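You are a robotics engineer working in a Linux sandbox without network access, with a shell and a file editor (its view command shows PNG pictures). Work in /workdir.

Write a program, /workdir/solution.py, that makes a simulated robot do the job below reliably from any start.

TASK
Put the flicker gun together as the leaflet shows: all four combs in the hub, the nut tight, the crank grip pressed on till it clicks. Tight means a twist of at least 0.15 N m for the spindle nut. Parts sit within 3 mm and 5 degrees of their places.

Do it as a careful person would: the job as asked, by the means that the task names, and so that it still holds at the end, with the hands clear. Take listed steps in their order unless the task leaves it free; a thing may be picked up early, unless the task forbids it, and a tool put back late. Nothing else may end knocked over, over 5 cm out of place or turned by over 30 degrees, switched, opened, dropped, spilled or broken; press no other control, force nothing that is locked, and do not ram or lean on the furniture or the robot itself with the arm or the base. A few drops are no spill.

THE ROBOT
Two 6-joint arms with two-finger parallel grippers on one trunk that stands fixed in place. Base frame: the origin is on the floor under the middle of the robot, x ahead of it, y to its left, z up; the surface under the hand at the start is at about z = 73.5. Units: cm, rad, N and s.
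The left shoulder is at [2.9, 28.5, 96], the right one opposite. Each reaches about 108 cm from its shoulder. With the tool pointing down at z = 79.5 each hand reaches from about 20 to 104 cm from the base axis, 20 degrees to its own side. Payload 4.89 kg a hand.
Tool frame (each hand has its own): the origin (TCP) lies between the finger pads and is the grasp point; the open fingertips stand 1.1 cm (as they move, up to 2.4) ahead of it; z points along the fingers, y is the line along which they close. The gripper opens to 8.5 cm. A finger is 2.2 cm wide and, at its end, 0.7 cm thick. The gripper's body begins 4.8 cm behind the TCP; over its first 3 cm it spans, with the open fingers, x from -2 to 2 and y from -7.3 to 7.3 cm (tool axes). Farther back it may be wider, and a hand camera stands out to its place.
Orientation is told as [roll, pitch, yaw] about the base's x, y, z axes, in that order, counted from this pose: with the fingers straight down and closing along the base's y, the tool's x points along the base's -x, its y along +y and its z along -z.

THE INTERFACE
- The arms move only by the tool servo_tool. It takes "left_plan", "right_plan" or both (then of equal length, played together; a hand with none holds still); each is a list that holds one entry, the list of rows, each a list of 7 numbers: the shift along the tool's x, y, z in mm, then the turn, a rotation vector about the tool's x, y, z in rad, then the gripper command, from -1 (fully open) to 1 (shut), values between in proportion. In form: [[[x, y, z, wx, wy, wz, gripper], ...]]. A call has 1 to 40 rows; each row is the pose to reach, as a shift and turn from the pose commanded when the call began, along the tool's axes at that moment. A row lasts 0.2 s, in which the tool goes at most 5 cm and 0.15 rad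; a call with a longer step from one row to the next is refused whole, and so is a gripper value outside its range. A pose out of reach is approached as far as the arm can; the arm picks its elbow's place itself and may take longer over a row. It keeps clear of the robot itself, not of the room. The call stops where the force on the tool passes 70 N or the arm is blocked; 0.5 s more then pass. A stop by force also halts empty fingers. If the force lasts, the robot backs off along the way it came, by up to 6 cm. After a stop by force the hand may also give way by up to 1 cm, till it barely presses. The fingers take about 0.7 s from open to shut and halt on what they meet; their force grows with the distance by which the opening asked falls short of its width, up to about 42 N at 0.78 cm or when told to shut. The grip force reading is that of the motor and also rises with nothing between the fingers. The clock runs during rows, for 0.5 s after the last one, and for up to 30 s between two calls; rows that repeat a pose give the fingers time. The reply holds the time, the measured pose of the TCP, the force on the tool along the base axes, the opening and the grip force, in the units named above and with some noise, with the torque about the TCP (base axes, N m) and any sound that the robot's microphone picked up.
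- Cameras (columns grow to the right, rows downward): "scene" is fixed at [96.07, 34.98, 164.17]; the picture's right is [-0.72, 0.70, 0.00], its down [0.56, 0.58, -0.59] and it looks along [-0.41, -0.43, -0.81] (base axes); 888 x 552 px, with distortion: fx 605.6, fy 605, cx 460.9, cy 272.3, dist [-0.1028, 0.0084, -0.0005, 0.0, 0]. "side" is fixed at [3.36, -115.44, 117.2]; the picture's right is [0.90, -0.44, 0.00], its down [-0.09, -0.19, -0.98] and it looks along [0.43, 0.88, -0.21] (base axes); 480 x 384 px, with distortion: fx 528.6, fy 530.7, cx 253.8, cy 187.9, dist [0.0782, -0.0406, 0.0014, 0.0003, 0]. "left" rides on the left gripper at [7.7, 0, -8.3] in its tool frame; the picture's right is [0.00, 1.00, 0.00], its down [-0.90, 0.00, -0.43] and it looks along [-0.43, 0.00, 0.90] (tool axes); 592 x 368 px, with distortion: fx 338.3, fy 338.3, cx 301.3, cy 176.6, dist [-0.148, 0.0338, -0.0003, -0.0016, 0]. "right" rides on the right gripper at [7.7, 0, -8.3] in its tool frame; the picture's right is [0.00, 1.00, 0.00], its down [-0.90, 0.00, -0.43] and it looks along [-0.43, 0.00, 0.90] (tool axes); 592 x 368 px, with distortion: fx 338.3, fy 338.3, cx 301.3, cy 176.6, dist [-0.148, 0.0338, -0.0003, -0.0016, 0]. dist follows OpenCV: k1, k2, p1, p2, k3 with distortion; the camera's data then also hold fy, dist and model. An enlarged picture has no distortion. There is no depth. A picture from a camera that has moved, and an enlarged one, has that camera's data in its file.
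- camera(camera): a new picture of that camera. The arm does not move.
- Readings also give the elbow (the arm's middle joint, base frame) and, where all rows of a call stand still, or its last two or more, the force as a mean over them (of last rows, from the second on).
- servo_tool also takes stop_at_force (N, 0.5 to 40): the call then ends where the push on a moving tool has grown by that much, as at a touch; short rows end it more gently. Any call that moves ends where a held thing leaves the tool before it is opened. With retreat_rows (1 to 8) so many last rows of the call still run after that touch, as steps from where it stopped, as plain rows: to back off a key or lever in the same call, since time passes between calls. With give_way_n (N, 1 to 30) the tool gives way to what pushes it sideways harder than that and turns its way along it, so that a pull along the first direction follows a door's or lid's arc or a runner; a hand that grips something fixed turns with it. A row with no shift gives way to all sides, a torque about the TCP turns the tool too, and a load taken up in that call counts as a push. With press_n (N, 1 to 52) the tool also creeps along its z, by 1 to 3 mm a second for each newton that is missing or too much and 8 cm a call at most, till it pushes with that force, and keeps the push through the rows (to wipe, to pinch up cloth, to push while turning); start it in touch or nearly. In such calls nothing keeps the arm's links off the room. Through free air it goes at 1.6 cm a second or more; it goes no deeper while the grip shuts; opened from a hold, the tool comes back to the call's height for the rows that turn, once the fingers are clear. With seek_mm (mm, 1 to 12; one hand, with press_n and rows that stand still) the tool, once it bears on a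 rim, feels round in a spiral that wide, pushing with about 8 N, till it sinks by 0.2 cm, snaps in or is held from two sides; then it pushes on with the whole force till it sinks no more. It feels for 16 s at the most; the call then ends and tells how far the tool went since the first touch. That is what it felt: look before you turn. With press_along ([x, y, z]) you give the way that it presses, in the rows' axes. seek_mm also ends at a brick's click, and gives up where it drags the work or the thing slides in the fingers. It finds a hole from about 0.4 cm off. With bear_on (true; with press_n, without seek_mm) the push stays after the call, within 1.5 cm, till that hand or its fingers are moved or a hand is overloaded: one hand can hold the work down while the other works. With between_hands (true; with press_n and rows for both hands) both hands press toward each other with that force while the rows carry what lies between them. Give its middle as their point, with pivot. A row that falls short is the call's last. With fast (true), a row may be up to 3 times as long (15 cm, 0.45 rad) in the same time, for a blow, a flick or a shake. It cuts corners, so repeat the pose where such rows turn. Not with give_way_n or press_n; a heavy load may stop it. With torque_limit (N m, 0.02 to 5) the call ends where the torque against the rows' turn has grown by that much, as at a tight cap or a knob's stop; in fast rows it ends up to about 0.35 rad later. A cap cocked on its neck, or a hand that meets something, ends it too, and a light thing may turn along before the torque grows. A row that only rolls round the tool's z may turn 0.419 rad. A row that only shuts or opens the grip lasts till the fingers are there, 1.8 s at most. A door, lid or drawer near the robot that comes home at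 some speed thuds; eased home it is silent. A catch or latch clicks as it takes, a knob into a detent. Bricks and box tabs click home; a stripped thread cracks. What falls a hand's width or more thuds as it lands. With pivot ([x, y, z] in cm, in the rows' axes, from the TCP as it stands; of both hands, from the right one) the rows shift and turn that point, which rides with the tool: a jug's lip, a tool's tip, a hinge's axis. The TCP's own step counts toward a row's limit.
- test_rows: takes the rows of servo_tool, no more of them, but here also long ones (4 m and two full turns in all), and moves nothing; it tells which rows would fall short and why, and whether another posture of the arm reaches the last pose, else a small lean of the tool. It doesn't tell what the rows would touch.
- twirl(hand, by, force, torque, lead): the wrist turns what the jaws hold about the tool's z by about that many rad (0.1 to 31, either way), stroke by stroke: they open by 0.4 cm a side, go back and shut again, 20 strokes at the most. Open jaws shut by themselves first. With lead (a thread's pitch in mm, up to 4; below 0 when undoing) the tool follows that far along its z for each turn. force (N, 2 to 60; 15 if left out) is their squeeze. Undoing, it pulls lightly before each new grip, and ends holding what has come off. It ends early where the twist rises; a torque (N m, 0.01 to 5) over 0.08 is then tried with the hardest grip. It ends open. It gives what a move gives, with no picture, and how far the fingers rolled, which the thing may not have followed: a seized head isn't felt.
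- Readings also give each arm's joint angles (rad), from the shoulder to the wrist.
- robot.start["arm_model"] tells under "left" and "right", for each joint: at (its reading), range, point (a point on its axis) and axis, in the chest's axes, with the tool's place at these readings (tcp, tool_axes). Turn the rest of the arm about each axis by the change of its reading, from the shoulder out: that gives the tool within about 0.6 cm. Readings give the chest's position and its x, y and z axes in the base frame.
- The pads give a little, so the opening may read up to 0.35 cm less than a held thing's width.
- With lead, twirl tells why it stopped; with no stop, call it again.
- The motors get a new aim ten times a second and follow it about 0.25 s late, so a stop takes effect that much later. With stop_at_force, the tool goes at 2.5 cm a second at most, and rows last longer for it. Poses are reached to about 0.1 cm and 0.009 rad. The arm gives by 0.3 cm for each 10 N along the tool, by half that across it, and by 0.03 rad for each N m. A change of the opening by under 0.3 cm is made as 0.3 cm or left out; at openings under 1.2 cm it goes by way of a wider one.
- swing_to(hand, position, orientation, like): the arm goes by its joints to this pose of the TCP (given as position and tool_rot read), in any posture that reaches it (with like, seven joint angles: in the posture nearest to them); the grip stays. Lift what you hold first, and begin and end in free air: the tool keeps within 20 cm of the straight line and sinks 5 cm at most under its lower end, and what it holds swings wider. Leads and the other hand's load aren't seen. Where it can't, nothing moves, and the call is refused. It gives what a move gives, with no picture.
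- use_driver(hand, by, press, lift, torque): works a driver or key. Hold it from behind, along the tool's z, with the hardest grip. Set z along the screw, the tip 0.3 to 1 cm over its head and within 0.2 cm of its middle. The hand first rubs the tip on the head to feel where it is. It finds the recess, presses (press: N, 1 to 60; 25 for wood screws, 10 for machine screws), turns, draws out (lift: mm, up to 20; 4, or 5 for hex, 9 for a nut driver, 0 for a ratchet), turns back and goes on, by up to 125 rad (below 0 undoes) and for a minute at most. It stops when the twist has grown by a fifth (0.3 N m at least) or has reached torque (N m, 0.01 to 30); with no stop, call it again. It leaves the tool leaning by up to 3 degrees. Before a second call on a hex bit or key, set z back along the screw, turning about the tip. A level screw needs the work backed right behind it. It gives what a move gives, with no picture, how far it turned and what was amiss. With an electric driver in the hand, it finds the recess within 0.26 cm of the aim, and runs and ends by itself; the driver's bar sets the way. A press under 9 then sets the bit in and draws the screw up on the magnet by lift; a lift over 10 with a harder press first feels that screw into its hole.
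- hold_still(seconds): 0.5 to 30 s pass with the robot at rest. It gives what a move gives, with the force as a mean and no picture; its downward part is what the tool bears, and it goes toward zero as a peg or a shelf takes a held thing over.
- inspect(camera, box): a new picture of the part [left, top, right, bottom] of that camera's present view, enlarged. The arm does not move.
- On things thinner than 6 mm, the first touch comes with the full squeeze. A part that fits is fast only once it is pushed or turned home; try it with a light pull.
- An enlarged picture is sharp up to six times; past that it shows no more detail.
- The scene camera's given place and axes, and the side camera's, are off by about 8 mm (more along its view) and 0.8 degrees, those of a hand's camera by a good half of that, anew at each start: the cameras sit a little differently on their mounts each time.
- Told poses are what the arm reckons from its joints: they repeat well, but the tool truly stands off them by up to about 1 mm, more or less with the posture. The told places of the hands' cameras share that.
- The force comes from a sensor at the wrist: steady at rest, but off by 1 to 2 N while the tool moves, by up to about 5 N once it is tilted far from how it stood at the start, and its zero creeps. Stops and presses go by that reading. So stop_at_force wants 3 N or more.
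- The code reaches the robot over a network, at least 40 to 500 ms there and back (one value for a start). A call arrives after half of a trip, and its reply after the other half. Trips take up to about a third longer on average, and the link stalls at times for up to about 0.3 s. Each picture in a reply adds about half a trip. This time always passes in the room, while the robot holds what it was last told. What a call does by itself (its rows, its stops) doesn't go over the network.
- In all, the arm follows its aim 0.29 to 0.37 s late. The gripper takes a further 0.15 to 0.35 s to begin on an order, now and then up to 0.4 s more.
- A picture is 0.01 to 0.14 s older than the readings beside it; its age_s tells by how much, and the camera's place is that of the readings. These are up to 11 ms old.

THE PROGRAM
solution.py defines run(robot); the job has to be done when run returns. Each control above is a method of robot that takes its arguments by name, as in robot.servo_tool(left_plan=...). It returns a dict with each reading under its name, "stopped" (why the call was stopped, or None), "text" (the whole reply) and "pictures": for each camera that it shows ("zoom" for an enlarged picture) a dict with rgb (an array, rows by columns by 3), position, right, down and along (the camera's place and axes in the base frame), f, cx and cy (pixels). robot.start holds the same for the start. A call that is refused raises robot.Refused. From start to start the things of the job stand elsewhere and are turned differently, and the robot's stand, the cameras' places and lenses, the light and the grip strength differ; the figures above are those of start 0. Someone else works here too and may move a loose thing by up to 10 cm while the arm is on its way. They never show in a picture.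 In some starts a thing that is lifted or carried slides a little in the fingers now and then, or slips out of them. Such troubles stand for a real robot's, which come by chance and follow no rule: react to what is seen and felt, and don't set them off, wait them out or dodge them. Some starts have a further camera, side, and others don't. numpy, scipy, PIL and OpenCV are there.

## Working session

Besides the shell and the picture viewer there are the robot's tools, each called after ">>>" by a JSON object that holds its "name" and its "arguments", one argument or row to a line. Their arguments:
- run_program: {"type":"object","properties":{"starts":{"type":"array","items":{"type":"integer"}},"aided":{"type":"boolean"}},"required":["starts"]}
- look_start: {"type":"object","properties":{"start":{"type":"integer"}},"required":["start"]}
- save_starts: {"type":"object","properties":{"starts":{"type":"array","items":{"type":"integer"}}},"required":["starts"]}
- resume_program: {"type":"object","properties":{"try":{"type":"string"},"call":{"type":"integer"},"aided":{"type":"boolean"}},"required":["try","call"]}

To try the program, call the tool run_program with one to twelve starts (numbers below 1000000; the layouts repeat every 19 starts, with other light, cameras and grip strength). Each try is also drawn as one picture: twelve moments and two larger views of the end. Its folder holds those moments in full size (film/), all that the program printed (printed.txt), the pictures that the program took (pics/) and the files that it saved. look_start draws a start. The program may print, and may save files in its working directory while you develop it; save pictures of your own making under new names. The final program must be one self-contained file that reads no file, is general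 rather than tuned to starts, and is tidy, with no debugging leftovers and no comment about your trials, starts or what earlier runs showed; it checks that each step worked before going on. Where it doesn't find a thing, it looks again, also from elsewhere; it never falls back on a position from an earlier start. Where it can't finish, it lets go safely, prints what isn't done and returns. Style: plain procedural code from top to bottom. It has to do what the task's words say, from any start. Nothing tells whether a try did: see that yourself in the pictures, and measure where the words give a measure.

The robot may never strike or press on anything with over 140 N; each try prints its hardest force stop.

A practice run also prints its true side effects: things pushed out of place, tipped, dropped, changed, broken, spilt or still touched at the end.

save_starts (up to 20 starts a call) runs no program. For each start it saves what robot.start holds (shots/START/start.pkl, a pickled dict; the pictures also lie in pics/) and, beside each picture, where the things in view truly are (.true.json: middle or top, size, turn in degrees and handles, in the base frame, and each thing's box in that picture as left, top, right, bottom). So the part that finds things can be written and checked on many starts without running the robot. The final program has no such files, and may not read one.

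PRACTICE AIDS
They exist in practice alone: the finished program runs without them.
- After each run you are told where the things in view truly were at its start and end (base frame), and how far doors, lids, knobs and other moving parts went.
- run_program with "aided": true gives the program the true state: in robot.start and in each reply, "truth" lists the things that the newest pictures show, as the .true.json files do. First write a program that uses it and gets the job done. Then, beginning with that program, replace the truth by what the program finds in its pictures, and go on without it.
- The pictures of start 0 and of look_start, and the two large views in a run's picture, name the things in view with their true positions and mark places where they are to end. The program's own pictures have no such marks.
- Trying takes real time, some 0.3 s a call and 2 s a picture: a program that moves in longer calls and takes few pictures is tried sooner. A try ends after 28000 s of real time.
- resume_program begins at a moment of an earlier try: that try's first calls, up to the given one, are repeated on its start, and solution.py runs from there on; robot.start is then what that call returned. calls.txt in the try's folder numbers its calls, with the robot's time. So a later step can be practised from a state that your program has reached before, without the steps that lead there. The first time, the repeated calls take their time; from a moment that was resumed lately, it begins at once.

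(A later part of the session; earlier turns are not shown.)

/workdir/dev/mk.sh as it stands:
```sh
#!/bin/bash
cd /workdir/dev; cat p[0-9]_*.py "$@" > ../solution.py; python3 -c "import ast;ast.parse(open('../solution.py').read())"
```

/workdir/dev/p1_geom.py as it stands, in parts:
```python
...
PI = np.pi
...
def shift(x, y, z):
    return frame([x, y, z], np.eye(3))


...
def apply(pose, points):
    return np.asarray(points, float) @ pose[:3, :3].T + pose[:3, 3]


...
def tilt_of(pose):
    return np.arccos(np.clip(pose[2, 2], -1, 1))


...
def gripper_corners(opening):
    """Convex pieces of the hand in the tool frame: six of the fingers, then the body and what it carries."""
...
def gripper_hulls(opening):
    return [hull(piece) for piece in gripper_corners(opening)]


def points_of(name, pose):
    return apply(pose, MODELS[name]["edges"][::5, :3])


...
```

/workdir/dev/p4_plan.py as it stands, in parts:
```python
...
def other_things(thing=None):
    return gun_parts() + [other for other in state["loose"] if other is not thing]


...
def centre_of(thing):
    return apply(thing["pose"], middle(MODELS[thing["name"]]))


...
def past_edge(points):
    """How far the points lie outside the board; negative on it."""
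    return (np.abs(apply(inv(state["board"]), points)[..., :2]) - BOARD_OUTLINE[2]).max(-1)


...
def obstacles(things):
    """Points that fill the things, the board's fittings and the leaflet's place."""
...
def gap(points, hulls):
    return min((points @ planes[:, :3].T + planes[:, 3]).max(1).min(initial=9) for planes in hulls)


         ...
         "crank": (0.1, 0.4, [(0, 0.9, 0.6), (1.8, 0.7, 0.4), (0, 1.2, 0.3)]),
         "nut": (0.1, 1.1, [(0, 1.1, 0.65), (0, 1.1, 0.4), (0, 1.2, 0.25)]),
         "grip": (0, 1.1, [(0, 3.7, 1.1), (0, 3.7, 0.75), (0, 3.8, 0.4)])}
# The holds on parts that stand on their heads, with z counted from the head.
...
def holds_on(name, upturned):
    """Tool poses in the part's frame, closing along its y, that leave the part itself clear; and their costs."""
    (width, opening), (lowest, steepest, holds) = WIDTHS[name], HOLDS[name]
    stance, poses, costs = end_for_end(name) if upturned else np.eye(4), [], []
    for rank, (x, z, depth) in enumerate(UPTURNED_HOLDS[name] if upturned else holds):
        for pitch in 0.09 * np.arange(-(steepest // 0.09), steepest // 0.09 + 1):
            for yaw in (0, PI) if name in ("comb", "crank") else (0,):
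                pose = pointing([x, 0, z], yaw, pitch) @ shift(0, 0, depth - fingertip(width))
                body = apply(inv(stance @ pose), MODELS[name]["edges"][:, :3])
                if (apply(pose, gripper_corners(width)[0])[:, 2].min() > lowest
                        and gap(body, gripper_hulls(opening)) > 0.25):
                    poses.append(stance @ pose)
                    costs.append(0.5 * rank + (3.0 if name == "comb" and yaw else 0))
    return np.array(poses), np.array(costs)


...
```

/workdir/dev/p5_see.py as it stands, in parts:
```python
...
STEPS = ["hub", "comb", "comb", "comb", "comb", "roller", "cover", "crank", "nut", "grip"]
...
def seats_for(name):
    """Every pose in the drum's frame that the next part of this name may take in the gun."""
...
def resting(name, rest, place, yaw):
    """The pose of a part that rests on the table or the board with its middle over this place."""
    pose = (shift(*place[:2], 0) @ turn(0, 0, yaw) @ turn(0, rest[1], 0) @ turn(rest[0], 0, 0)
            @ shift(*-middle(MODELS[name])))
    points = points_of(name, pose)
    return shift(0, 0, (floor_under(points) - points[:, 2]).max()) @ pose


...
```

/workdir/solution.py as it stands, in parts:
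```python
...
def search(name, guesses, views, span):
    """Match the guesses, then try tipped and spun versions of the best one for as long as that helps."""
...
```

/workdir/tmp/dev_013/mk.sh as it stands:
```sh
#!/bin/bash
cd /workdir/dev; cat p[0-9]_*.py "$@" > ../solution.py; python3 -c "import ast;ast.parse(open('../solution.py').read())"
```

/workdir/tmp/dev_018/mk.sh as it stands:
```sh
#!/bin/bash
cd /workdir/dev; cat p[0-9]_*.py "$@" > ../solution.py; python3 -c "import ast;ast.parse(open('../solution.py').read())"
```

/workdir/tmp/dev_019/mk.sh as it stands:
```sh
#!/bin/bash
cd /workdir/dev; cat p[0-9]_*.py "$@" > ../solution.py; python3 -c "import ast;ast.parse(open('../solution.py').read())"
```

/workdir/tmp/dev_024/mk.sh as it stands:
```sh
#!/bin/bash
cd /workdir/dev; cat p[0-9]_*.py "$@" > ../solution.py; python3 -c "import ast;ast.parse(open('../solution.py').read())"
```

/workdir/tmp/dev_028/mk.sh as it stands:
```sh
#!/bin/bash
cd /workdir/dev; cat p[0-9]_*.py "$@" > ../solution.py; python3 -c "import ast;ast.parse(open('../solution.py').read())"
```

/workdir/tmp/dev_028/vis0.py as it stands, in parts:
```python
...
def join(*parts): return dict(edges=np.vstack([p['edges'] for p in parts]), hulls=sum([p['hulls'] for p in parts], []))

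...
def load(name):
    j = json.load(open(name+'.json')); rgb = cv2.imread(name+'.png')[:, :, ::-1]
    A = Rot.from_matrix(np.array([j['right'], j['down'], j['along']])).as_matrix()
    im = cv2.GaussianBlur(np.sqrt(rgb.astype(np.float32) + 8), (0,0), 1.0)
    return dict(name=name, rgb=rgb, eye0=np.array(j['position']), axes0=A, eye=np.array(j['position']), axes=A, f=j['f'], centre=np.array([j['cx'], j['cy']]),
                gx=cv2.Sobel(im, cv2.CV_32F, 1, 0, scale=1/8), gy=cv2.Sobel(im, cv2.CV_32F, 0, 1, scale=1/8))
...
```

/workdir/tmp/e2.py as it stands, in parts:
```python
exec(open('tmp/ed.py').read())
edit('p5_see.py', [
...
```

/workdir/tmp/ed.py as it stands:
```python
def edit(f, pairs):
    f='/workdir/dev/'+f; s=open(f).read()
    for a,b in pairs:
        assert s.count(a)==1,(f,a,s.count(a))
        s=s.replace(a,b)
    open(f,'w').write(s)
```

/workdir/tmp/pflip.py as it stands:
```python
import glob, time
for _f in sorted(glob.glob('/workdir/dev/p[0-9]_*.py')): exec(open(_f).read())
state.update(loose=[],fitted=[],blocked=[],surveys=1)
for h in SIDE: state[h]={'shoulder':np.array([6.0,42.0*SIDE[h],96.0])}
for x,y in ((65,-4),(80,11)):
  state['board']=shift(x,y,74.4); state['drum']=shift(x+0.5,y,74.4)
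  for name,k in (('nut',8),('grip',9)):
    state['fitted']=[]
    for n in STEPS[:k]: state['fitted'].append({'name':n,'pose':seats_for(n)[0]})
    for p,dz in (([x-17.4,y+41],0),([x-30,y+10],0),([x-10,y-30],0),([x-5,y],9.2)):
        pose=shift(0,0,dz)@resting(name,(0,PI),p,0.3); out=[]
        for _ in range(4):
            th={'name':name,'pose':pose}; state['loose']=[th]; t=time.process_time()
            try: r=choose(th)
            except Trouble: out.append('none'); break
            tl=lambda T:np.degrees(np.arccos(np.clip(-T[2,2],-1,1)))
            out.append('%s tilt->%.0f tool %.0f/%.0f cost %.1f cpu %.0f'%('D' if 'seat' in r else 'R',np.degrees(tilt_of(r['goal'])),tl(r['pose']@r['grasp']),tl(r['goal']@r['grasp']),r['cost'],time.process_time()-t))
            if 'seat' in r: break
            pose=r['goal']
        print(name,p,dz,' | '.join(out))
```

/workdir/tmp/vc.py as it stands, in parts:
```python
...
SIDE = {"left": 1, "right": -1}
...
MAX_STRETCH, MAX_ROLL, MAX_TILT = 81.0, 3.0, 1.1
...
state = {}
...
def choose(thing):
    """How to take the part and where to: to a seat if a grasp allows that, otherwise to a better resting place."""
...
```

```bash
cd /workdir; sed -n 1,294p dev/p1_geom.py
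```

```text
"""Put the flicker gun together: hub, four combs, roller, cover, crank, nut, grip.

Parts are found by fitting wire models to the hand cameras' pictures. Lengths are in cm,
angles in rad, and a pose is a 4 x 4 matrix in the base frame.
"""
from functools import lru_cache

import cv2
import numpy as np
from numpy.linalg import inv, norm
from scipy.spatial import ConvexHull, cKDTree
from scipy.spatial.transform import Rotation

PI = np.pi
UP = np.array([0.0, 0.0, 1.0])


# ---------------------------------------------------------------- poses

def unit(v):
    return v / (norm(v, axis=-1, keepdims=True) + 1e-12)


def wrap(angle, period=2 * PI):
    return (angle + period / 2) % period - period / 2


def frame(point, axes):
    pose = np.eye(4)
    pose[:3, :3], pose[:3, 3] = axes, point
    return pose


def shift(x, y, z):
    return frame([x, y, z], np.eye(3))


def turn(x, y, z):
    return frame([0, 0, 0], Rotation.from_rotvec([x, y, z]).as_matrix())


def turned_about(point, x, y, z):
    return shift(*point) @ turn(x, y, z) @ shift(*-np.asarray(point))


def rotvec(pose):
    return Rotation.from_matrix(pose[:3, :3]).as_rotvec()


def apply(pose, points):
    return np.asarray(points, float) @ pose[:3, :3].T + pose[:3, 3]


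def nudged(pose, twist, about):
    """The pose turned by twist[:3] about a point and shifted by twist[3:]."""
    return shift(*twist[3:]) @ turned_about(about, *twist[:3]) @ pose


def lean_of(axis):
    """The shortest turn that takes the vertical to this axis."""
    return unit(np.cross(UP, axis)) * np.arccos(np.clip(axis[2], -1, 1))


def tilt_of(pose):
    return np.arccos(np.clip(pose[2, 2], -1, 1))


def heading(pose):
    upright = turn(*-lean_of(pose[:3, 2])) @ pose
    return np.arctan2(upright[1, 0], upright[0, 0])


DOWN = turn(0, PI, 0)


def pointing(point, yaw, pitch=0.0):
    """A tool pose with the fingers down."""
    return shift(*point) @ turn(0, 0, yaw) @ turn(0, pitch, 0) @ DOWN


# ---------------------------------------------------------------- wire models
# A model holds edge samples (point, direction, the normals of the two faces that meet there,
# length) and convex hulls that hide what lies behind them.

def circle(radius, x=0.0, y=0.0, sides=40):
    a = np.arange(sides) * 2 * PI / sides
    return np.c_[x + radius * np.cos(a), y + radius * np.sin(a)]


def rectangle(x0, x1, y0, y1):
    return np.array([[x0, y0], [x1, y0], [x1, y1], [x0, y1]], float)


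def square(side):
    return rectangle(-side / 2, side / 2, -side / 2, side / 2)


def rounded(side, radius):
    """The outline at this distance round a square."""
    return np.vstack([np.roll(circle(radius, *corner, 8), 4 - 2 * k, 0)[:3] for k, corner in enumerate(square(side))])


def at_height(outline, z):
    return np.c_[outline, np.full(len(outline), z)]


def sample_edges(a, b, n1, n2, step):
    length = norm(b - a, axis=1)
    count = np.ceil(length / step).astype(int)
    i = np.repeat(np.arange(len(a)), count)
    part = np.concatenate([(np.arange(c) + 0.5) / c for c in count])[:, None]
    n1, n2 = np.broadcast_to(n1, a.shape), np.broadcast_to(n2, a.shape)
    return np.hstack([a[i] + part * (b - a)[i], unit(b - a)[i], n1[i], n2[i], (length / count)[i, None]])


def hull(points):
    return np.unique(np.round(ConvexHull(points).equations, 4), axis=0)


def solid(rings, step=0.25, foot=True, top=True):
    """A convex body through closed outlines, listed from its foot up."""
    ahead = [np.roll(ring, -1, 0) for ring in rings]
    sides = [unit(np.cross(b - a, above - a)) for a, b, above in zip(rings, ahead, rings[1:])]
    faces = [-UP if foot else sides[0]] + sides + [UP if top else sides[-1]]
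    edges = [sample_edges(ring, ahead[k], faces[k], faces[k + 1], step) for k, ring in enumerate(rings)]
    edges += [sample_edges(rings[k], rings[k + 1], np.roll(n, 1, 0), n, step) for k, n in enumerate(sides)]
    return {"edges": np.vstack(edges), "hulls": [hull(np.vstack(rings))]}


def prism(outline, z0, z1, step=0.25):
    return solid([at_height(outline, z0), at_height(outline, z1)], step)


def lathe(profile, x=0.0, y=0.0, sides=40, **options):
    return solid([at_height(circle(r, x, y, sides), z) for r, z in profile], **options)


def line(points, normal, step=0.25):
    """An edge drawn on a face, seen whenever that face is."""
    points, normal = np.asarray(points, float), np.asarray(normal, float)
    return {"edges": sample_edges(points[:-1], points[1:], normal, normal / 2, step), "hulls": []}


def hole(outline, z, side=1):
    return line(at_height(np.vstack([outline, outline[:1]]), z), side * UP)


def moved_hulls(hulls, pose):
    return [planes @ inv(pose) for planes in hulls]


def moved(model, pose):
    e = model["edges"]
    vectors = [e[:, k:k + 3] @ pose[:3, :3].T for k in (3, 6, 9)]
    return {"edges": np.hstack([apply(pose, e[:, :3]), *vectors, e[:, 12:]]),
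            "hulls": moved_hulls(model["hulls"], pose)}


def joined(*models):
    return {"edges": np.vstack([m["edges"] for m in models]), "hulls": sum((m["hulls"] for m in models), [])}


def turned_part(*models):
    """A model that looks the same however it is spun about its z."""
    return {**joined(*models), "round": True}


def some_edges(model, wanted):
    return {**model, "edges": model["edges"][wanted(model["edges"][:, 0], model["edges"][:, 2])]}


def drum_outline(radius, half_mouth, depth=11.0):
    reach = np.arctan2(half_mouth, -depth) - np.arccos(radius / np.hypot(depth, half_mouth))
    a = np.linspace(-reach, reach, 40)
    return np.vstack([[-depth, -half_mouth], radius * np.c_[np.cos(a), np.sin(a)], [-depth, half_mouth]])


# Every part has its origin at its foot, on the axis that it is put on by.
ROLLER_PIN, OTHER_PIN, CRANK_PIN = (-6.09, 3.4), (-9.19, -3.8), (6.2, 0.0)
SLOT_RADIUS = 1.52
BOARD_OUTLINE, BOARD_THICKNESS = rectangle(-18, 18, -45, 45), 0.9
HOLDERS = [(x, y) for x in (2.0, 9.5) for y in (-20.5, -32.5)]
# The battens and the cheeks of the comb holders on the board: their bounds in x and y, and their height.
FITTINGS = ([(x0, x1, y - 0.5, y + 0.5, 0.8)
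             for x0, x1, y in ((-15, -11, 26), (-15, -11, 31.6), (-3, 9, 22), (-3, 9, 33.2))]
            + [(x + dx - 0.4, x + dx + 0.4, y - 4.2, y - 1.2, 2.0) for x, y in HOLDERS for dx in (-0.55, 0.55)])


def drum_model():
    pins = [lathe([(0.3, 0.3), (0.3, 9.7), (0.15, 10.0)], x, y, 16, step=0.4) for x, y in (ROLLER_PIN, OTHER_PIN)]
    wall = drum_outline(7.9, 5.6)[[0, 1, 7, 14, 20, 27, 34, 40, 41]]
    panels = [hull(np.vstack([at_height(np.array([a, b]) * k, z) for k in (0.96, 1) for z in (0, 8.8)]))
              for a, b in zip(wall, wall[1:])]
    return joined(line(at_height(drum_outline(7.9, 5.6), 8.9), UP, 0.5),
                  line(at_height(drum_outline(7.59, 5.27), 8.9), UP, 0.5),
                  line([[-11, -5.27, 0.29], [-11, 5.27, 0.29]], UP, 0.4),
                  line([[0.91, -8.1, 7.92], [0.91, -12.52, 7.92], [-0.91, -12.52, 7.92], [-0.91, -8.1, 7.92]], UP),
                  prism(square(0.97), 0.3, 12.3, 0.3), lathe([(0.3, 12.3), (0.3, 13.4), (0.2, 13.51)], sides=16),
                  *pins, {"edges": np.zeros((0, 13)), "hulls": panels})


def hub_model():
    slot = np.array([[2.49, 0.186], [1.983, 0.186], [1.983, 0.463], [1.058, 0.463]])
    slot = np.vstack([slot, slot[::-1] * [1, -1]])
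    quarter = joined(line(at_height(slot, 8.4), UP), line(at_height(slot, 0), -UP),
                     *[line([[2.5, y, 0], [2.5, y, 8.4]], [1, 0, 0], 0.4) for y in (-0.186, 0.186)])
    return joined(lathe([(2.5, 0), (2.5, 8.4)]), hole(square(1.105), 8.4), hole(square(1.105), 0, -1),
                  *[moved(quarter, turn(0, 0, k * PI / 2)) for k in range(4)])


def comb_model():
    tines = [prism(rectangle(1.8, 4.89, -0.06, 0.06), z, z + 0.8, 0.4) for z in 0.2 + 1.2 * np.arange(7)]
    spine = [at_height(rounded(0.64, radius), z) for radius, z in
             ((0.002, 0), (0.057, 0.023), (0.08, 0.08), (0.08, 8.32), (0.057, 8.377), (0.002, 8.4))]
    comb = joined(solid(spine, 0.15), prism(rectangle(0.39, 1.8, -0.08, 0.08), 0.2, 8.2, 0.4), *tines)
    return some_edges(comb, lambda x, z: np.abs(x - 1.8) > 0.01)


def roller_model():
    return turned_part(lathe([(0.9, 0), (0.9, 8.4)]), hole(circle(0.36), 8.4), hole(circle(0.36), 0, -1))


def cover_model():
    return joined(prism(drum_outline(7.91, 5.6), 0, 0.3, 0.5), lathe([(1.69, 0.3), (1.69, 1.7)]),
                  hole(circle(0.767), 1.7),
                  *[hole(circle(0.383, x, y, 16), 0.3) for x, y in (ROLLER_PIN, OTHER_PIN)])


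def crank_model():
    a, b = np.linspace(-1.522, 1.522, 14), np.linspace(1.522, 2 * PI - 1.522, 18)
    arm = np.vstack([CRANK_PIN + 1.09 * np.c_[np.cos(a), np.sin(a)], 1.39 * np.c_[np.cos(b), np.sin(b)]])
    return joined(prism(arm, 0, 1.0), lathe([(1.34, 1.0), (1.34, 1.8)]), hole(square(1.095), 1.8),
                  hole(square(1.095), 0, -1), lathe([(0.4, 1.0), (0.4, 2.0), (0.255, 2.2)], *CRANK_PIN, 20))


def nut_model():
    return turned_part(lathe([(0.8, 0), (0.8, 0.38)]), hole(circle(0.33), 1.6), hole(circle(0.33), 0, -1),
                       lathe([(0.8, 0.38), (1.27, 0.48), (1.343, 0.65), (1.343, 1.38), (1.25, 1.6)]))


def grip_model():
    return turned_part(lathe([(1.1, 0), (1.1, 1.4)], top=False), hole(circle(0.43), 0, -1),
                       lathe([(1.1, 1.4), (1.55, 3.0), (1.55, 4.3), (1.1, 4.9)], foot=False))


def board_model():
    """The work board with its battens and comb holders; the origin is the middle of its top."""
    return joined(line(at_height(np.vstack([BOARD_OUTLINE, BOARD_OUTLINE[0]]), 0), UP, 1.0),
                  *[prism(rectangle(*bounds), 0, height, 0.4) for *bounds, height in FITTINGS])


MODELS = {"drum": drum_model(), "hub": hub_model(), "comb": comb_model(), "roller": roller_model(),
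          "cover": cover_model(), "crank": crank_model(), "nut": nut_model(), "grip": grip_model(),
          "board": board_model()}
# A comb's tines look alike at many heights; these edges don't.
COMB_RIM = some_edges(MODELS["comb"], lambda x, z: (z < 0.25) | (z > 8.15) | (x > 4.85))
SPINE_FOOT = some_edges(MODELS["comb"], lambda x, z: (x < 0.45) & (z < 1.5))
SPINE_ENDS = some_edges(MODELS["comb"], lambda x, z: (x < 0.45) & ((z < 1.5) | (z > 8.2)))


def fingertip(opening):
    """How far the fingertips stand ahead of the TCP."""
    return np.sqrt(5.715 ** 2 - (opening / 2 - 0.5) ** 2) - 3.24


def box(x0, x1, y0, y1, z0, z1):
    return np.array([[x, y, z] for x in (x0, x1) for y in (y0, y1) for z in (z0, z1)], float)


def gripper_corners(opening):
    """Convex pieces of the hand in the tool frame: six of the fingers, then the body and what it carries."""
    y, tip = opening / 2, fingertip(opening)
    finger = [box(-1.12, 1.12, y, y + 0.8, tip - 3.8, tip),
              np.vstack([box(-0.8, 0.8, y + 0.5, y + 1.3, tip - 1.0, tip - 0.9),
                         box(-1.4, 1.4, y + 0.2, y + 1.8, tip - 4.5, tip - 3.4)]),
              np.vstack([box(-2, 2, y + 0.1, y + 3.1, tip - 5.5, tip - 3.7), box(-2, 2, 0.6, 6.4, -8.5, -7.5)])]
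    return finger + [piece * [1, -1, 1] for piece in finger] + [
        box(-2, 2, -2.6, 2.6, -7.8, -4.8), box(-3.9, 3.9, -4.5, 4.5, -19, -7.0), box(3.9, 10.0, -3.2, 3.2, -13, -7.4),
        box(-6, -3.9, -3, 3, -13.5, -8.5)]


@lru_cache(None)
def gripper_hulls(opening):
    return [hull(piece) for piece in gripper_corners(opening)]


def points_of(name, pose):
    return apply(pose, MODELS[name]["edges"][::5, :3])


def hulls_of(things):
    return [planes for thing in things for planes in moved_hulls(MODELS[thing["name"]]["hulls"], thing["pose"])]
```

```bash
cd /workdir; python3 tmp/pflip.py > tmp/pflip_before.txt; cat > tmp/psweep.py <<'EOF'
import glob, time, sys
for _f in sorted(glob.glob('/workdir/dev/p[0-9]_*.py')): exec(open(_f).read())
state.update(loose=[],fitted=[],blocked=[],surveys=1)
for h in SIDE: state[h]={'shoulder':np.array([6.0,42.0*SIDE[h],96.0])}
rng=np.random.default_rng(int(sys.argv[1])); N=int(sys.argv[2])
tl=lambda T:np.degrees(np.arccos(np.clip(-T[2,2],-1,1)))
for name,k,rests in (('nut',8,[(0,0.75),(0,PI/2)]),('grip',9,[(0,1.5)])):
  bad=0; lens=[]
  for i in range(N):
    x,y=rng.uniform(64,81),rng.uniform(-12,12)
    state['board']=shift(x,y,74.4); state['drum']=shift(x+0.5,y,74.4)
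    state['fitted']=[]
    for n in STEPS[:k]: state['fitted'].append({'name':n,'pose':seats_for(n)[0]})
    rest=rests[rng.integers(len(rests))]
    while True:
        p=[x-18-rng.uniform(1.5,4),y+rng.uniform(-25,35)] if i%3==0 else [x+rng.uniform(-28,14),y+rng.uniform(-20,40)]
        pose=resting(name,rest,p,rng.uniform(0,2*PI)); 
        state['loose']=[]
        if cKDTree(obstacles(other_things())[:,:2]).query(points_of(name,pose)[:,:2])[0].min()>0.5 and norm(np.array(p)-[x-2,y])>11 and abs(past_edge(centre_of({'name':name,'pose':pose})))>1.4: break
    out=[]; ok=False
    for _ in range(5):
        th={'name':name,'pose':pose}; state['loose']=[th]; t=time.process_time()
        try: r=choose(th)
        except Trouble: out.append('none'); break
        out.append('%s tilt->%.0f tool %.0f/%.0f cost %.1f cpu %.0f'%('D' if 'seat' in r else 'R',np.degrees(tilt_of(r['goal'])),tl(r['pose']@r['grasp']),tl(r['goal']@r['grasp']),r['cost'],time.process_time()-t))
        if 'seat' in r: ok=True; break
        pose=r['goal']
    lens.append(len(out) if ok else 0)
    if not ok or len(out)>3: print(name,np.round(np.array(p)-[x,y],1),round(x),round(rest[1],2),' | '.join(out))
  print(name,np.bincount(lens))
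EOF
time python3 tmp/psweep.py 0 45
```

```text
nut [3.8 9.8] 80 0.75 none
nut [-27.3  25.5] 64 1.57 none
nut [-20.1 -10.5] 80 1.57 none
nut [-3.4 13.2] 68 1.57 none
nut [-26.2  29.4] 71 1.57 none
nut [-20.6   3.3] 72 1.57 none
nut [ -5.3 -13.2] 78 1.57 none
nut [ 7 21 17]
grip [12.9 10.2] 78 1.5 none
grip [ 9.7 15. ] 74 1.5 none
grip [ 6.7 11.9] 76 1.5 none
grip [ -2.3 -15.6] 77 1.5 none
grip [-20.9   8.8] 76 1.5 none
grip [9.8 6.9] 67 1.5 none
grip [-13.1  -6.6] 72 1.5 none
grip [ 7 38]
real	0m36.669s
user	0m35.291s
sys	0m1.552s
```

```bash
cd /workdir; cp -r dev tmp/dev_031; python3 - <<'EOF'
exec(open('tmp/ed.py').read())
edit('p4_plan.py',[('"nut": (0.1, 1.1, [(0, 1.1, 0.65), (0, 1.1, 0.4), (0, 1.2, 0.25)]),','"nut": (0.1, 1.9, [(0, 1.1, 0.65), (0, 1.1, 0.4), (0, 1.2, 0.25), (0, 1.3, 0.5)]),'),
('"grip": (0, 1.1, [(0, 3.7, 1.1)','"grip": (0, 1.9, [(0, 3.7, 1.1)')])
EOF
(python3 tmp/psweep.py 0 45 > tmp/a.txt &  python3 tmp/plie.py; python3 tmp/pflip.py > tmp/pflip_after.txt; wait); cat tmp/a.txt;  diff <(sed 's/cpu [0-9]*//g' tmp/pflip_before.txt) <(sed 's/cpu [0-9]*//g' tmp/pflip_after.txt)
```

```text
[[-1.000e-02  2.100e-01  9.800e-01  5.938e+01]
 [ 0.000e+00  9.800e-01 -2.100e-01  7.810e+00]
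 [-1.000e+00  0.000e+00 -1.000e-02  7.469e+01]
 [ 0.000e+00  0.000e+00  0.000e+00  1.000e+00]] [79.83281466 -9.05807417 74.44152711] 1.6376586829570812
1680 4 [(np.float64(3.4), 'left', 15, 88), (np.float64(3.4), 'right', 15, 88), (np.float64(3.5), 'right', 15, 88), (np.float64(3.6), 'left', 15, 88)]
R tilt->43 tool 15/47 cost 9.6 cpu 0 [49.6 -3.6 74.1]
D tilt->0 tool 43/0 cost 2.2 cpu 0 [80.4 -9.1 86.8]
nut [3.8 9.8] 80 0.75 none
nut [ 1 21 22  1]
grip [9.8 6.9] 67 1.5 none
grip [-13.1  -6.6] 72 1.5 none
grip [ 2 38  5]
```

```bash
cd /workdir; python3 - <<'EOF'
exec(open('tmp/ed.py').read())
edit('p4_plan.py',[('(0, 1.2, 0.25), (0, 1.3, 0.5)]),','(0, 1.2, 0.25)]),'),
('''                if (apply(pose, gripper_corners(width)[0])[:, 2].min() > lowest
                        and gap(body, gripper_hulls(opening)) > 0.25):
''','''                high_enough = apply(pose, gripper_corners(width)[0])[:, 2].min() > lowest
                only_while_lying = abs(pitch) > MAX_TILT
                if (high_enough or only_while_lying) and gap(body, gripper_hulls(opening)) > 0.25:
''')])
EOF
(python3 tmp/psweep.py 0 45 > tmp/a.txt &  python3 tmp/plie.py; python3 tmp/pflip.py > tmp/pflip_after.txt; wait); cat tmp/a.txt;  diff <(sed 's/cpu [0-9]*//g' tmp/pflip_before.txt) <(sed 's/cpu [0-9]*//g' tmp/pflip_after.txt)
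```

```text
[[-1.000e-02  2.100e-01  9.800e-01  5.938e+01]
 [ 0.000e+00  9.800e-01 -2.100e-01  7.810e+00]
 [-1.000e+00  0.000e+00 -1.000e-02  7.469e+01]
 [ 0.000e+00  0.000e+00  0.000e+00  1.000e+00]] [79.83281466 -9.05807417 74.44152711] 1.6376586829570812
2376 80 [(np.float64(0.1), 'left', 13, 103), (np.float64(0.2), 'left', 8, 98), (np.float64(0.2), 'left', 15, 88), (np.float64(0.2), 'left', 15, 93), (np.float64(0.2), 'left', 17, 83), (np.float64(0.2), 'left', 17, 98), (np.float64(0.2), 'right', 8, 98), (np.float64(0.2), 'right', 13, 103), (np.float64(0.2), 'right', 15, 88), (np.float64(0.2), 'right', 15, 93)]
R tilt->43 tool 17/42 cost 3.5 cpu 0 [49.6 -3.6 74.1]
D tilt->0 tool 43/0 cost 2.2 cpu 0 [80.4 -9.1 86.8]
nut [3.8 9.8] 80 0.75 none
nut [ 1 21 22  1]
grip [9.8 6.9] 67 1.5 none
grip [-13.1  -6.6] 72 1.5 none
grip [ 2 38  5]
1c1
< nut [47.6, 37] 0 R tilt->90 tool 46/44 cost 3.9  | R tilt->43 tool 33/14 cost 2.3  | D tilt->0 tool 43/0 cost 2.2 
---
> nut [47.6, 37] 0 R tilt->90 tool 46/44 cost 3.9  | R tilt->43 tool 23/24 cost 0.9  | D tilt->0 tool 43/0 cost 2.2 
```

```bash
cd /workdir; ls runs | grep -E "^029"; tail -25 runs/029_*/solution.py; ls tmp/*.py; sed -n 505,516p runs/031_start167/calls.txt | cut -c1-200; cat dev/flipdev.py
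```

```text
029_start138
    if a and (q > 0.3 or name != 'comb'): draw(MODELS[name], state['drum'] @ pose, [behind(v, others) for v in views], '_part')
    if (a and (q > 0.3 or name != 'comb')) or (not a and name == 'hub'): log('   measured' if a else '     again', name, 'q %.2f' % q, fmt(inv(seat) @ pose), tr(name, apply(state['drum'] @ pose, middle(MODELS[name]))) if a else '')
    return pose, q
@wrapped
def w_square_up(inner, hand):
    log('> square_up  ', 'twist %.1f' % np.degrees(hub_twist()))
    inner(hand)
@wrapped
def w_calibrate(inner, hand):
    inner(hand); m = inv(CAMERA) @ state[hand]['mount']; log('calibrated', hand, m[:3,3].round(2), np.degrees(rotvec(m)).round(2), 'drum', fmt(state['drum']), tr('drum'))
@wrapped
def w_survey(inner, name):
    DBG['tag'] = 'survey'; inner(name); DBG['tag'] = name; save_state()
    log('surveyed', 'board', fmt(state['board']), 'missing', [n for n in LOOKS if missing(n)])
@wrapped
def w_assemble(inner, name):
    DBG['tag'] = name; save_state(); log('==', name); return inner(name)
def save_state():
    keep = {k: v for k, v in state.items() if k not in ('robot', 'reply')}
    pickle.dump(keep, open('state_c%d.pkl' % DBG['calls'], 'wb'))
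@wrapped
def w_run(inner, robot):
    try: inner(Spy(robot))
    except Exception: log('CRASH', traceback.format_exc()); print(traceback.format_exc()[-500:])
    log('end', len(state['fitted']))
tmp/a.py
tmp/absent.py
tmp/absent2.py
tmp/absent3.py
tmp/brief.py
tmp/c.py
tmp/cal.py
tmp/cal2.py
tmp/cmp.py
tmp/combfit.py
tmp/cv.py
tmp/drum.py
tmp/drum2.py
tmp/e.py
tmp/e1.py
tmp/e2.py
tmp/ed.py
tmp/evhold.py
tmp/fallen.py
tmp/fallen2.py
tmp/fallen3.py
tmp/fallen4.py
tmp/falsepos.py
tmp/fin.py
tmp/flip.py
tmp/g.py
tmp/head.py
tmp/hold.py
tmp/hold2.py
tmp/holdf.py
tmp/holds.py
tmp/indrum.py
tmp/load153.py
tmp/n153.py
tmp/n153b.py
tmp/near.py
tmp/new_hold.py
tmp/new_hold2.py
tmp/nutfit.py
tmp/nutv.py
tmp/ortho.py
tmp/ov.py
tmp/parts.py
tmp/peck.py
tmp/pflip.py
tmp/plan_test.py
tmp/plie.py
tmp/psweep.py
tmp/r52.py
tmp/r55.py
tmp/rank.py
tmp/rank2.py
tmp/reach.py
tmp/reach2.py
tmp/rect.py
tmp/sight.py
tmp/sight2.py
tmp/sight3.py
tmp/sightf.py
tmp/slides.py
tmp/sv.py
tmp/va.py
tmp/vb.py
tmp/vc.py
tmp/why.py
505 1216.5 s inspect
506 1221.6 s servo_tool
507 1223.2 s servo_tool
508 1223.5 s inspect
509 1229.1 s servo_tool
510 1233.2 s servo_tool
511 1234.9 s servo_tool
512 1235.1 s inspect
513 1243.1 s servo_tool
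514 1245.8 s servo_tool
515 1248.5 s servo_tool
516 1248.8 s inspect

RNG = np.random.default_rng()
def some_place():
    grid = np.mgrid[45:72, -45:46, 0:1].reshape(3, -1).T
    room = cKDTree(obstacles(other_things())[:, :2]).query(grid[:, :2])[0]
    ok = grid[(room > 10) & (np.abs(past_edge(grid)) > 3.5)]
    return ok[RNG.integers(len(ok))]
def stand_on_head(name):
    global grasps_on
    plain = grasps_on
    thing = [t for t in state['loose'] if t['name'] == name][0]
    for rest in (RESTS[name][-2], RESTS[name][-1]):
        if rest[1] < 2 and tilt_of(thing['pose']) > 1.2: continue
        if rest[1] > 2:
            def grasps_on(t):
                poses, costs = holds_on(name, True); up = t['pose'][2, :3]
                angles = np.arctan2(up[1], up[0]) + np.arange(24) * PI / 12
                return name, np.concatenate([turn(0, 0, a) @ poses for a in angles]), np.tile(costs, len(angles))
        try:
            for _ in range(4):
                place = free_place() if rest[1] < 2 else some_place()
                choice = plan_either_end(thing, [resting(name, rest, place, k * PI / 12) for k in range(24)], 5)
                if choice: break
        finally: grasps_on = plain
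        if not choice: raise Trouble('setup: no plan')
        take(thing, choice); lift(choice['hand']); set_down(choice['hand'], choice['goal'])
        thing = {'name': name, 'pose': choice['goal']}; state['loose'].append(thing)
TODO = ['nut', 'grip']
@wrapped
def w_install(inner, name):
    if name == 'nut' and TODO:
        while TODO:
            part = TODO.pop(0); log('SETUP', part); stand_on_head(part)
        raise Trouble('setup done')
    return inner(name)
_way = nut_either_way
def nut_either_way(pose, views):
    model = MODELS['nut']; poses = [pose, match(model, [pose @ end_for_end('nut')], views, (0.3, 0.3, 0.6))[0]]
    log('   way', [('%.0f' % np.degrees(tilt_of(p)), '%.2f' % mean_support(model, p, views), '%.1f' % sum(support(model, p, v) * visible_edges(model, p, v)[3].sum() ** 0.5 for v in views)) for p in poses], tr('nut'))
    return _way(pose, views)
```

```bash
cd /workdir; diff <(cat tmp/dev_028/dbg.py) dev/dbg.py; grep -n "resume\|state_c\|pickle.load" runs/029_start138/solution.py | head; ls tmp/dev_028 dev/old; grep -rl "pickle.load(open('/workdir/runs" dev tmp/*.py | head
```

```text
1754:    pickle.dump(keep, open('state_c%d.pkl' % DBG['calls'], 'wb'))
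dev/old:
c2
dbg.py
p1_geom.py
p2_fit.py
p3_arm.py
p4_plan.py
p4_plan_010.py
p5_see.py
p5_see_010.py
p6_job.py
p6_job_010.py
t1.py
t1lib.py
t2.py
t3.py

tmp/dev_028:
dbg.py
lib0.py
mk.sh
mos.py
off.py
old
p1_geom.py
p2_fit.py
p3_arm.py
p4_plan.py
p5_see.py
p6_job.py
t4.py
t5.py
t6.py
t7.py
t8.py
t9.py
vis0.py
```

```bash
cd /workdir; cat > dev/res.py <<'EOF'

@wrapped
def w_begin(inner, robot):
    inner(robot)
    state.update(pickle.load(open('/workdir/runs/031_start167/state_c512.pkl', 'rb')))
@wrapped
def w_assemble(inner, name):
    if name not in ('nut', 'grip'): return True
    return inner(name)
EOF
dev/mk.sh dbg.py res.py
```

```text
(no output)
```

>>> {"name": "resume_program", "arguments": {
  "try": "031_start167",
  "call": 512,
  "aided": true
}}

```text
start 167: the program ran to its end; ended at 1753 s after 140 calls; force stops 0; side effects: none; picture: runs/032_start167/film.png
truly, at the start (base frame, cm): slotted hub middle [71.1, -29.1, 78.6], turned 99.0 degrees; spring comb middle [82.0, -31.9, 78.5], turned -90.0 degrees; spring comb middle [82.0, -43.9, 78.5], turned -90.0 degrees; spring comb middle [89.5, -31.9, 78.5], turned -90.0 degrees; spring comb middle [89.5, -43.9, 78.5], turned -90.0 degrees; flick roller middle [71.0, -41.0, 78.6], turned -90.0 degrees; side cover middle [86.9, 17.9, 76.0], turned 24.0 degrees; crank middle [66.8, 20.2, 75.5], turned -179.0 degrees; spindle nut middle [66.5, 28.7, 75.2], turned 164.0 degrees; crank grip middle [63.2, -50.1, 75.8], turned 167.0 degrees; gun drum middle [78.9, -11.6, 81.1], turned -90.0 degrees; flicker gun work board middle [80.0, -9.0, 74.9], turned -90.0 degrees
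truly, at the end (base frame, cm): slotted hub middle [80.5, -9.0, 78.9], turned 91.0 degrees; spring comb middle [76.7, -9.1, 78.9], turned -179.0 degrees; spring comb middle [80.5, -12.7, 78.9], turned -89.0 degrees; spring comb middle [84.2, -8.9, 78.9], turned 1.0 degrees; spring comb middle [80.4, -5.2, 78.9], turned 91.0 degrees; flick roller middle [74.3, -5.6, 78.9], turned 0.0 degrees; side cover middle [78.9, -9.1, 84.1], turned -90.0 degrees; crank middle [83.4, -9.1, 86.1], turned 0.0 degrees; spindle nut middle [80.5, -9.0, 87.6], turned -152.0 degrees; crank grip middle [86.6, -9.1, 88.5], turned 173.0 degrees
The flicker gun is put together.
```

```bash
cd /workdir; grep -E "plan|TROUBLE|heard|twirl|CRASH" runs/032_start167/log.txt | cut -c1-220; dev/mk.sh; wc -l solution.py; awk 'length>120{print FILENAME": "FNR}' solution.py; python3 -m pyflakes solution.py 2>&1 | head; python3 - <<'EOF'
import ast,re
src=open('/workdir/solution.py').read(); t=ast.parse(src)
names=[n.name for n in t.body if isinstance(n,(ast.FunctionDef,ast.ClassDef))]
for n in t.body:
    if isinstance(n,ast.Assign):
        for x in ast.walk(n.targets[0]):
            if isinstance(x,ast.Name): names.append(x.id)
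print('unused:',[n for n in names if len(re.findall(r'\b'+n+r'\b',src))<2])
print([l for l in src.splitlines() if re.search(r'open\(|pickle|truth|imwrite|print\(',l)])
EOF
grep -n "#" solution.py | cut -c1-140
```

```text
[1235|982|c2]    plan RELAY [49.61 -3.61 74.08] lean 30.4 30.4 head -45.0 left nut cost 3.5 grasp [-2.07 -0.55 1.48] lean 21.3 -79.7 head 15.0 | pick tilt 17 str 59.6 roll -0.27 | put tilt 42 str 39.7 roll 0.05 cpu 0.5
[1302|1038|c31]    plan direct right nut cost 2.2 grasp [-0.00 0.00 3.12] lean -0.0 -0.0 head -0.0 | pick tilt 43 str 51.8 roll 0.84 | put tilt 0 str 72.5 roll -0.01 cpu 0.2
[1376|1193|c63]    > twirl ['fingers rolled: 12.008', 'strokes: 5'] 
[1419|1292|c64]    > twirl ['fingers rolled: 12.008', 'strokes: 5'] 
[1472|1393|c65]    > twirl ['fingers rolled: 12.008', 'strokes: 5'] 
[1525|1449|c66]    > twirl ['fingers rolled: 3.665', 'strokes: 3', 'stopped: the twist at the wrist rose to the torque asked for'] 
[1569|1464|c74]    plan RELAY [51.88 1.22 74.87] lean 43.0 74.4 head -30.0 left grip cost 3.8 grasp [-1.24 0.03 2.32] lean -2.9 -128.4 head -1.3 | pick tilt 52 str 60.6 roll -0.04 | put tilt 43 str 39.2 roll 0.01 cpu 0.2
[1656|1533|c105]    plan direct left grip cost 3.8 grasp [-1.28 0.00 4.71] lean -0.0 -51.6 head -0.0 | pick tilt 34 str 70.2 roll 0.01 | put tilt 52 str 67.8 roll 0.09 cpu 0.3
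[1721|1594|c131]    > servo_tool ['heard: snap'] 15
1675 solution.py
python3.13: No module named pyflakes
unused: []
['            print(f"While fitting the {name}: {trouble}.")', '            print(f"While clearing the {hand} hand: {trouble}.")', '    print("Not fitted: " + ", ".join(left_over) + "." if left_over else "The flicker gun is put together.")']
18:# ---------------------------------------------------------------- poses
81:# ---------------------------------------------------------------- wire models
82:# A model holds edge samples (point, direction, the normals of the two faces that meet there,
83:# length) and convex hulls that hide what lies behind them.
178:# Every part has its origin at its foot, on the axis that it is put on by.
183:# The battens and the cheeks of the comb holders on the board: their bounds in x and y, and their height.
255:# A comb's tines look alike at many heights; these edges don't.
295:# ---------------------------------------------------------------- fitting models to pictures
296:# A view is an undistorted picture with its camera's pose, its gradients, and the hulls that block it.
297:# A leeway is how freely a pose may turn about, and shift along, x, y and z.
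484:# ---------------------------------------------------------------- the arms and their cameras
701:# ---------------------------------------------------------------- choosing grasps and viewpoints
702:# A thing is a dict with its name and pose. The parts fitted so far have their poses in the drum's frame.
704:# The least and the greatest x and y, in the board's frame, that are free: the table stands in a corner of the room.
776:# For each part: its width between the pads and the opening to take it with. A comb that has fallen over is
777:# taken by its spine.
780:# For each part: the lowest place on it for a fingertip, the steepest pitch of the hand on it, and the holds,
781:# best first. A hold is the point (x, z) that the fingers close on and how far their tips pass it.
789:# The holds on parts that stand on their heads, with z counted from the head.
928:# ---------------------------------------------------------------- finding things
930:# The order of the leaflet.
932:# Heights above its seat at which a part first meets something on its way down.
935:# What sets each part off from the table and the board: weights of log red, green and blue, the least width
936:# with which it shows, and the height of its middle. The parts are looked for in this order.
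940:# The support from close by above which a part is taken to be seen, loose and on the gun.
943:# The ways in which each part can rest, upright first, as turns about its x and y.
947:# The ways in which a part can lean on something.
1289:    if name == "crank":  # Its colour is too dull to rank the places by.
1332:# ---------------------------------------------------------------- taking and fitting parts
1334:# A part that stops within this height of its seat has passed everything that it could catch on.
1336:# How far a comb moves sideways before it takes the hub along, and the angle by which the hub may stand turned.
```

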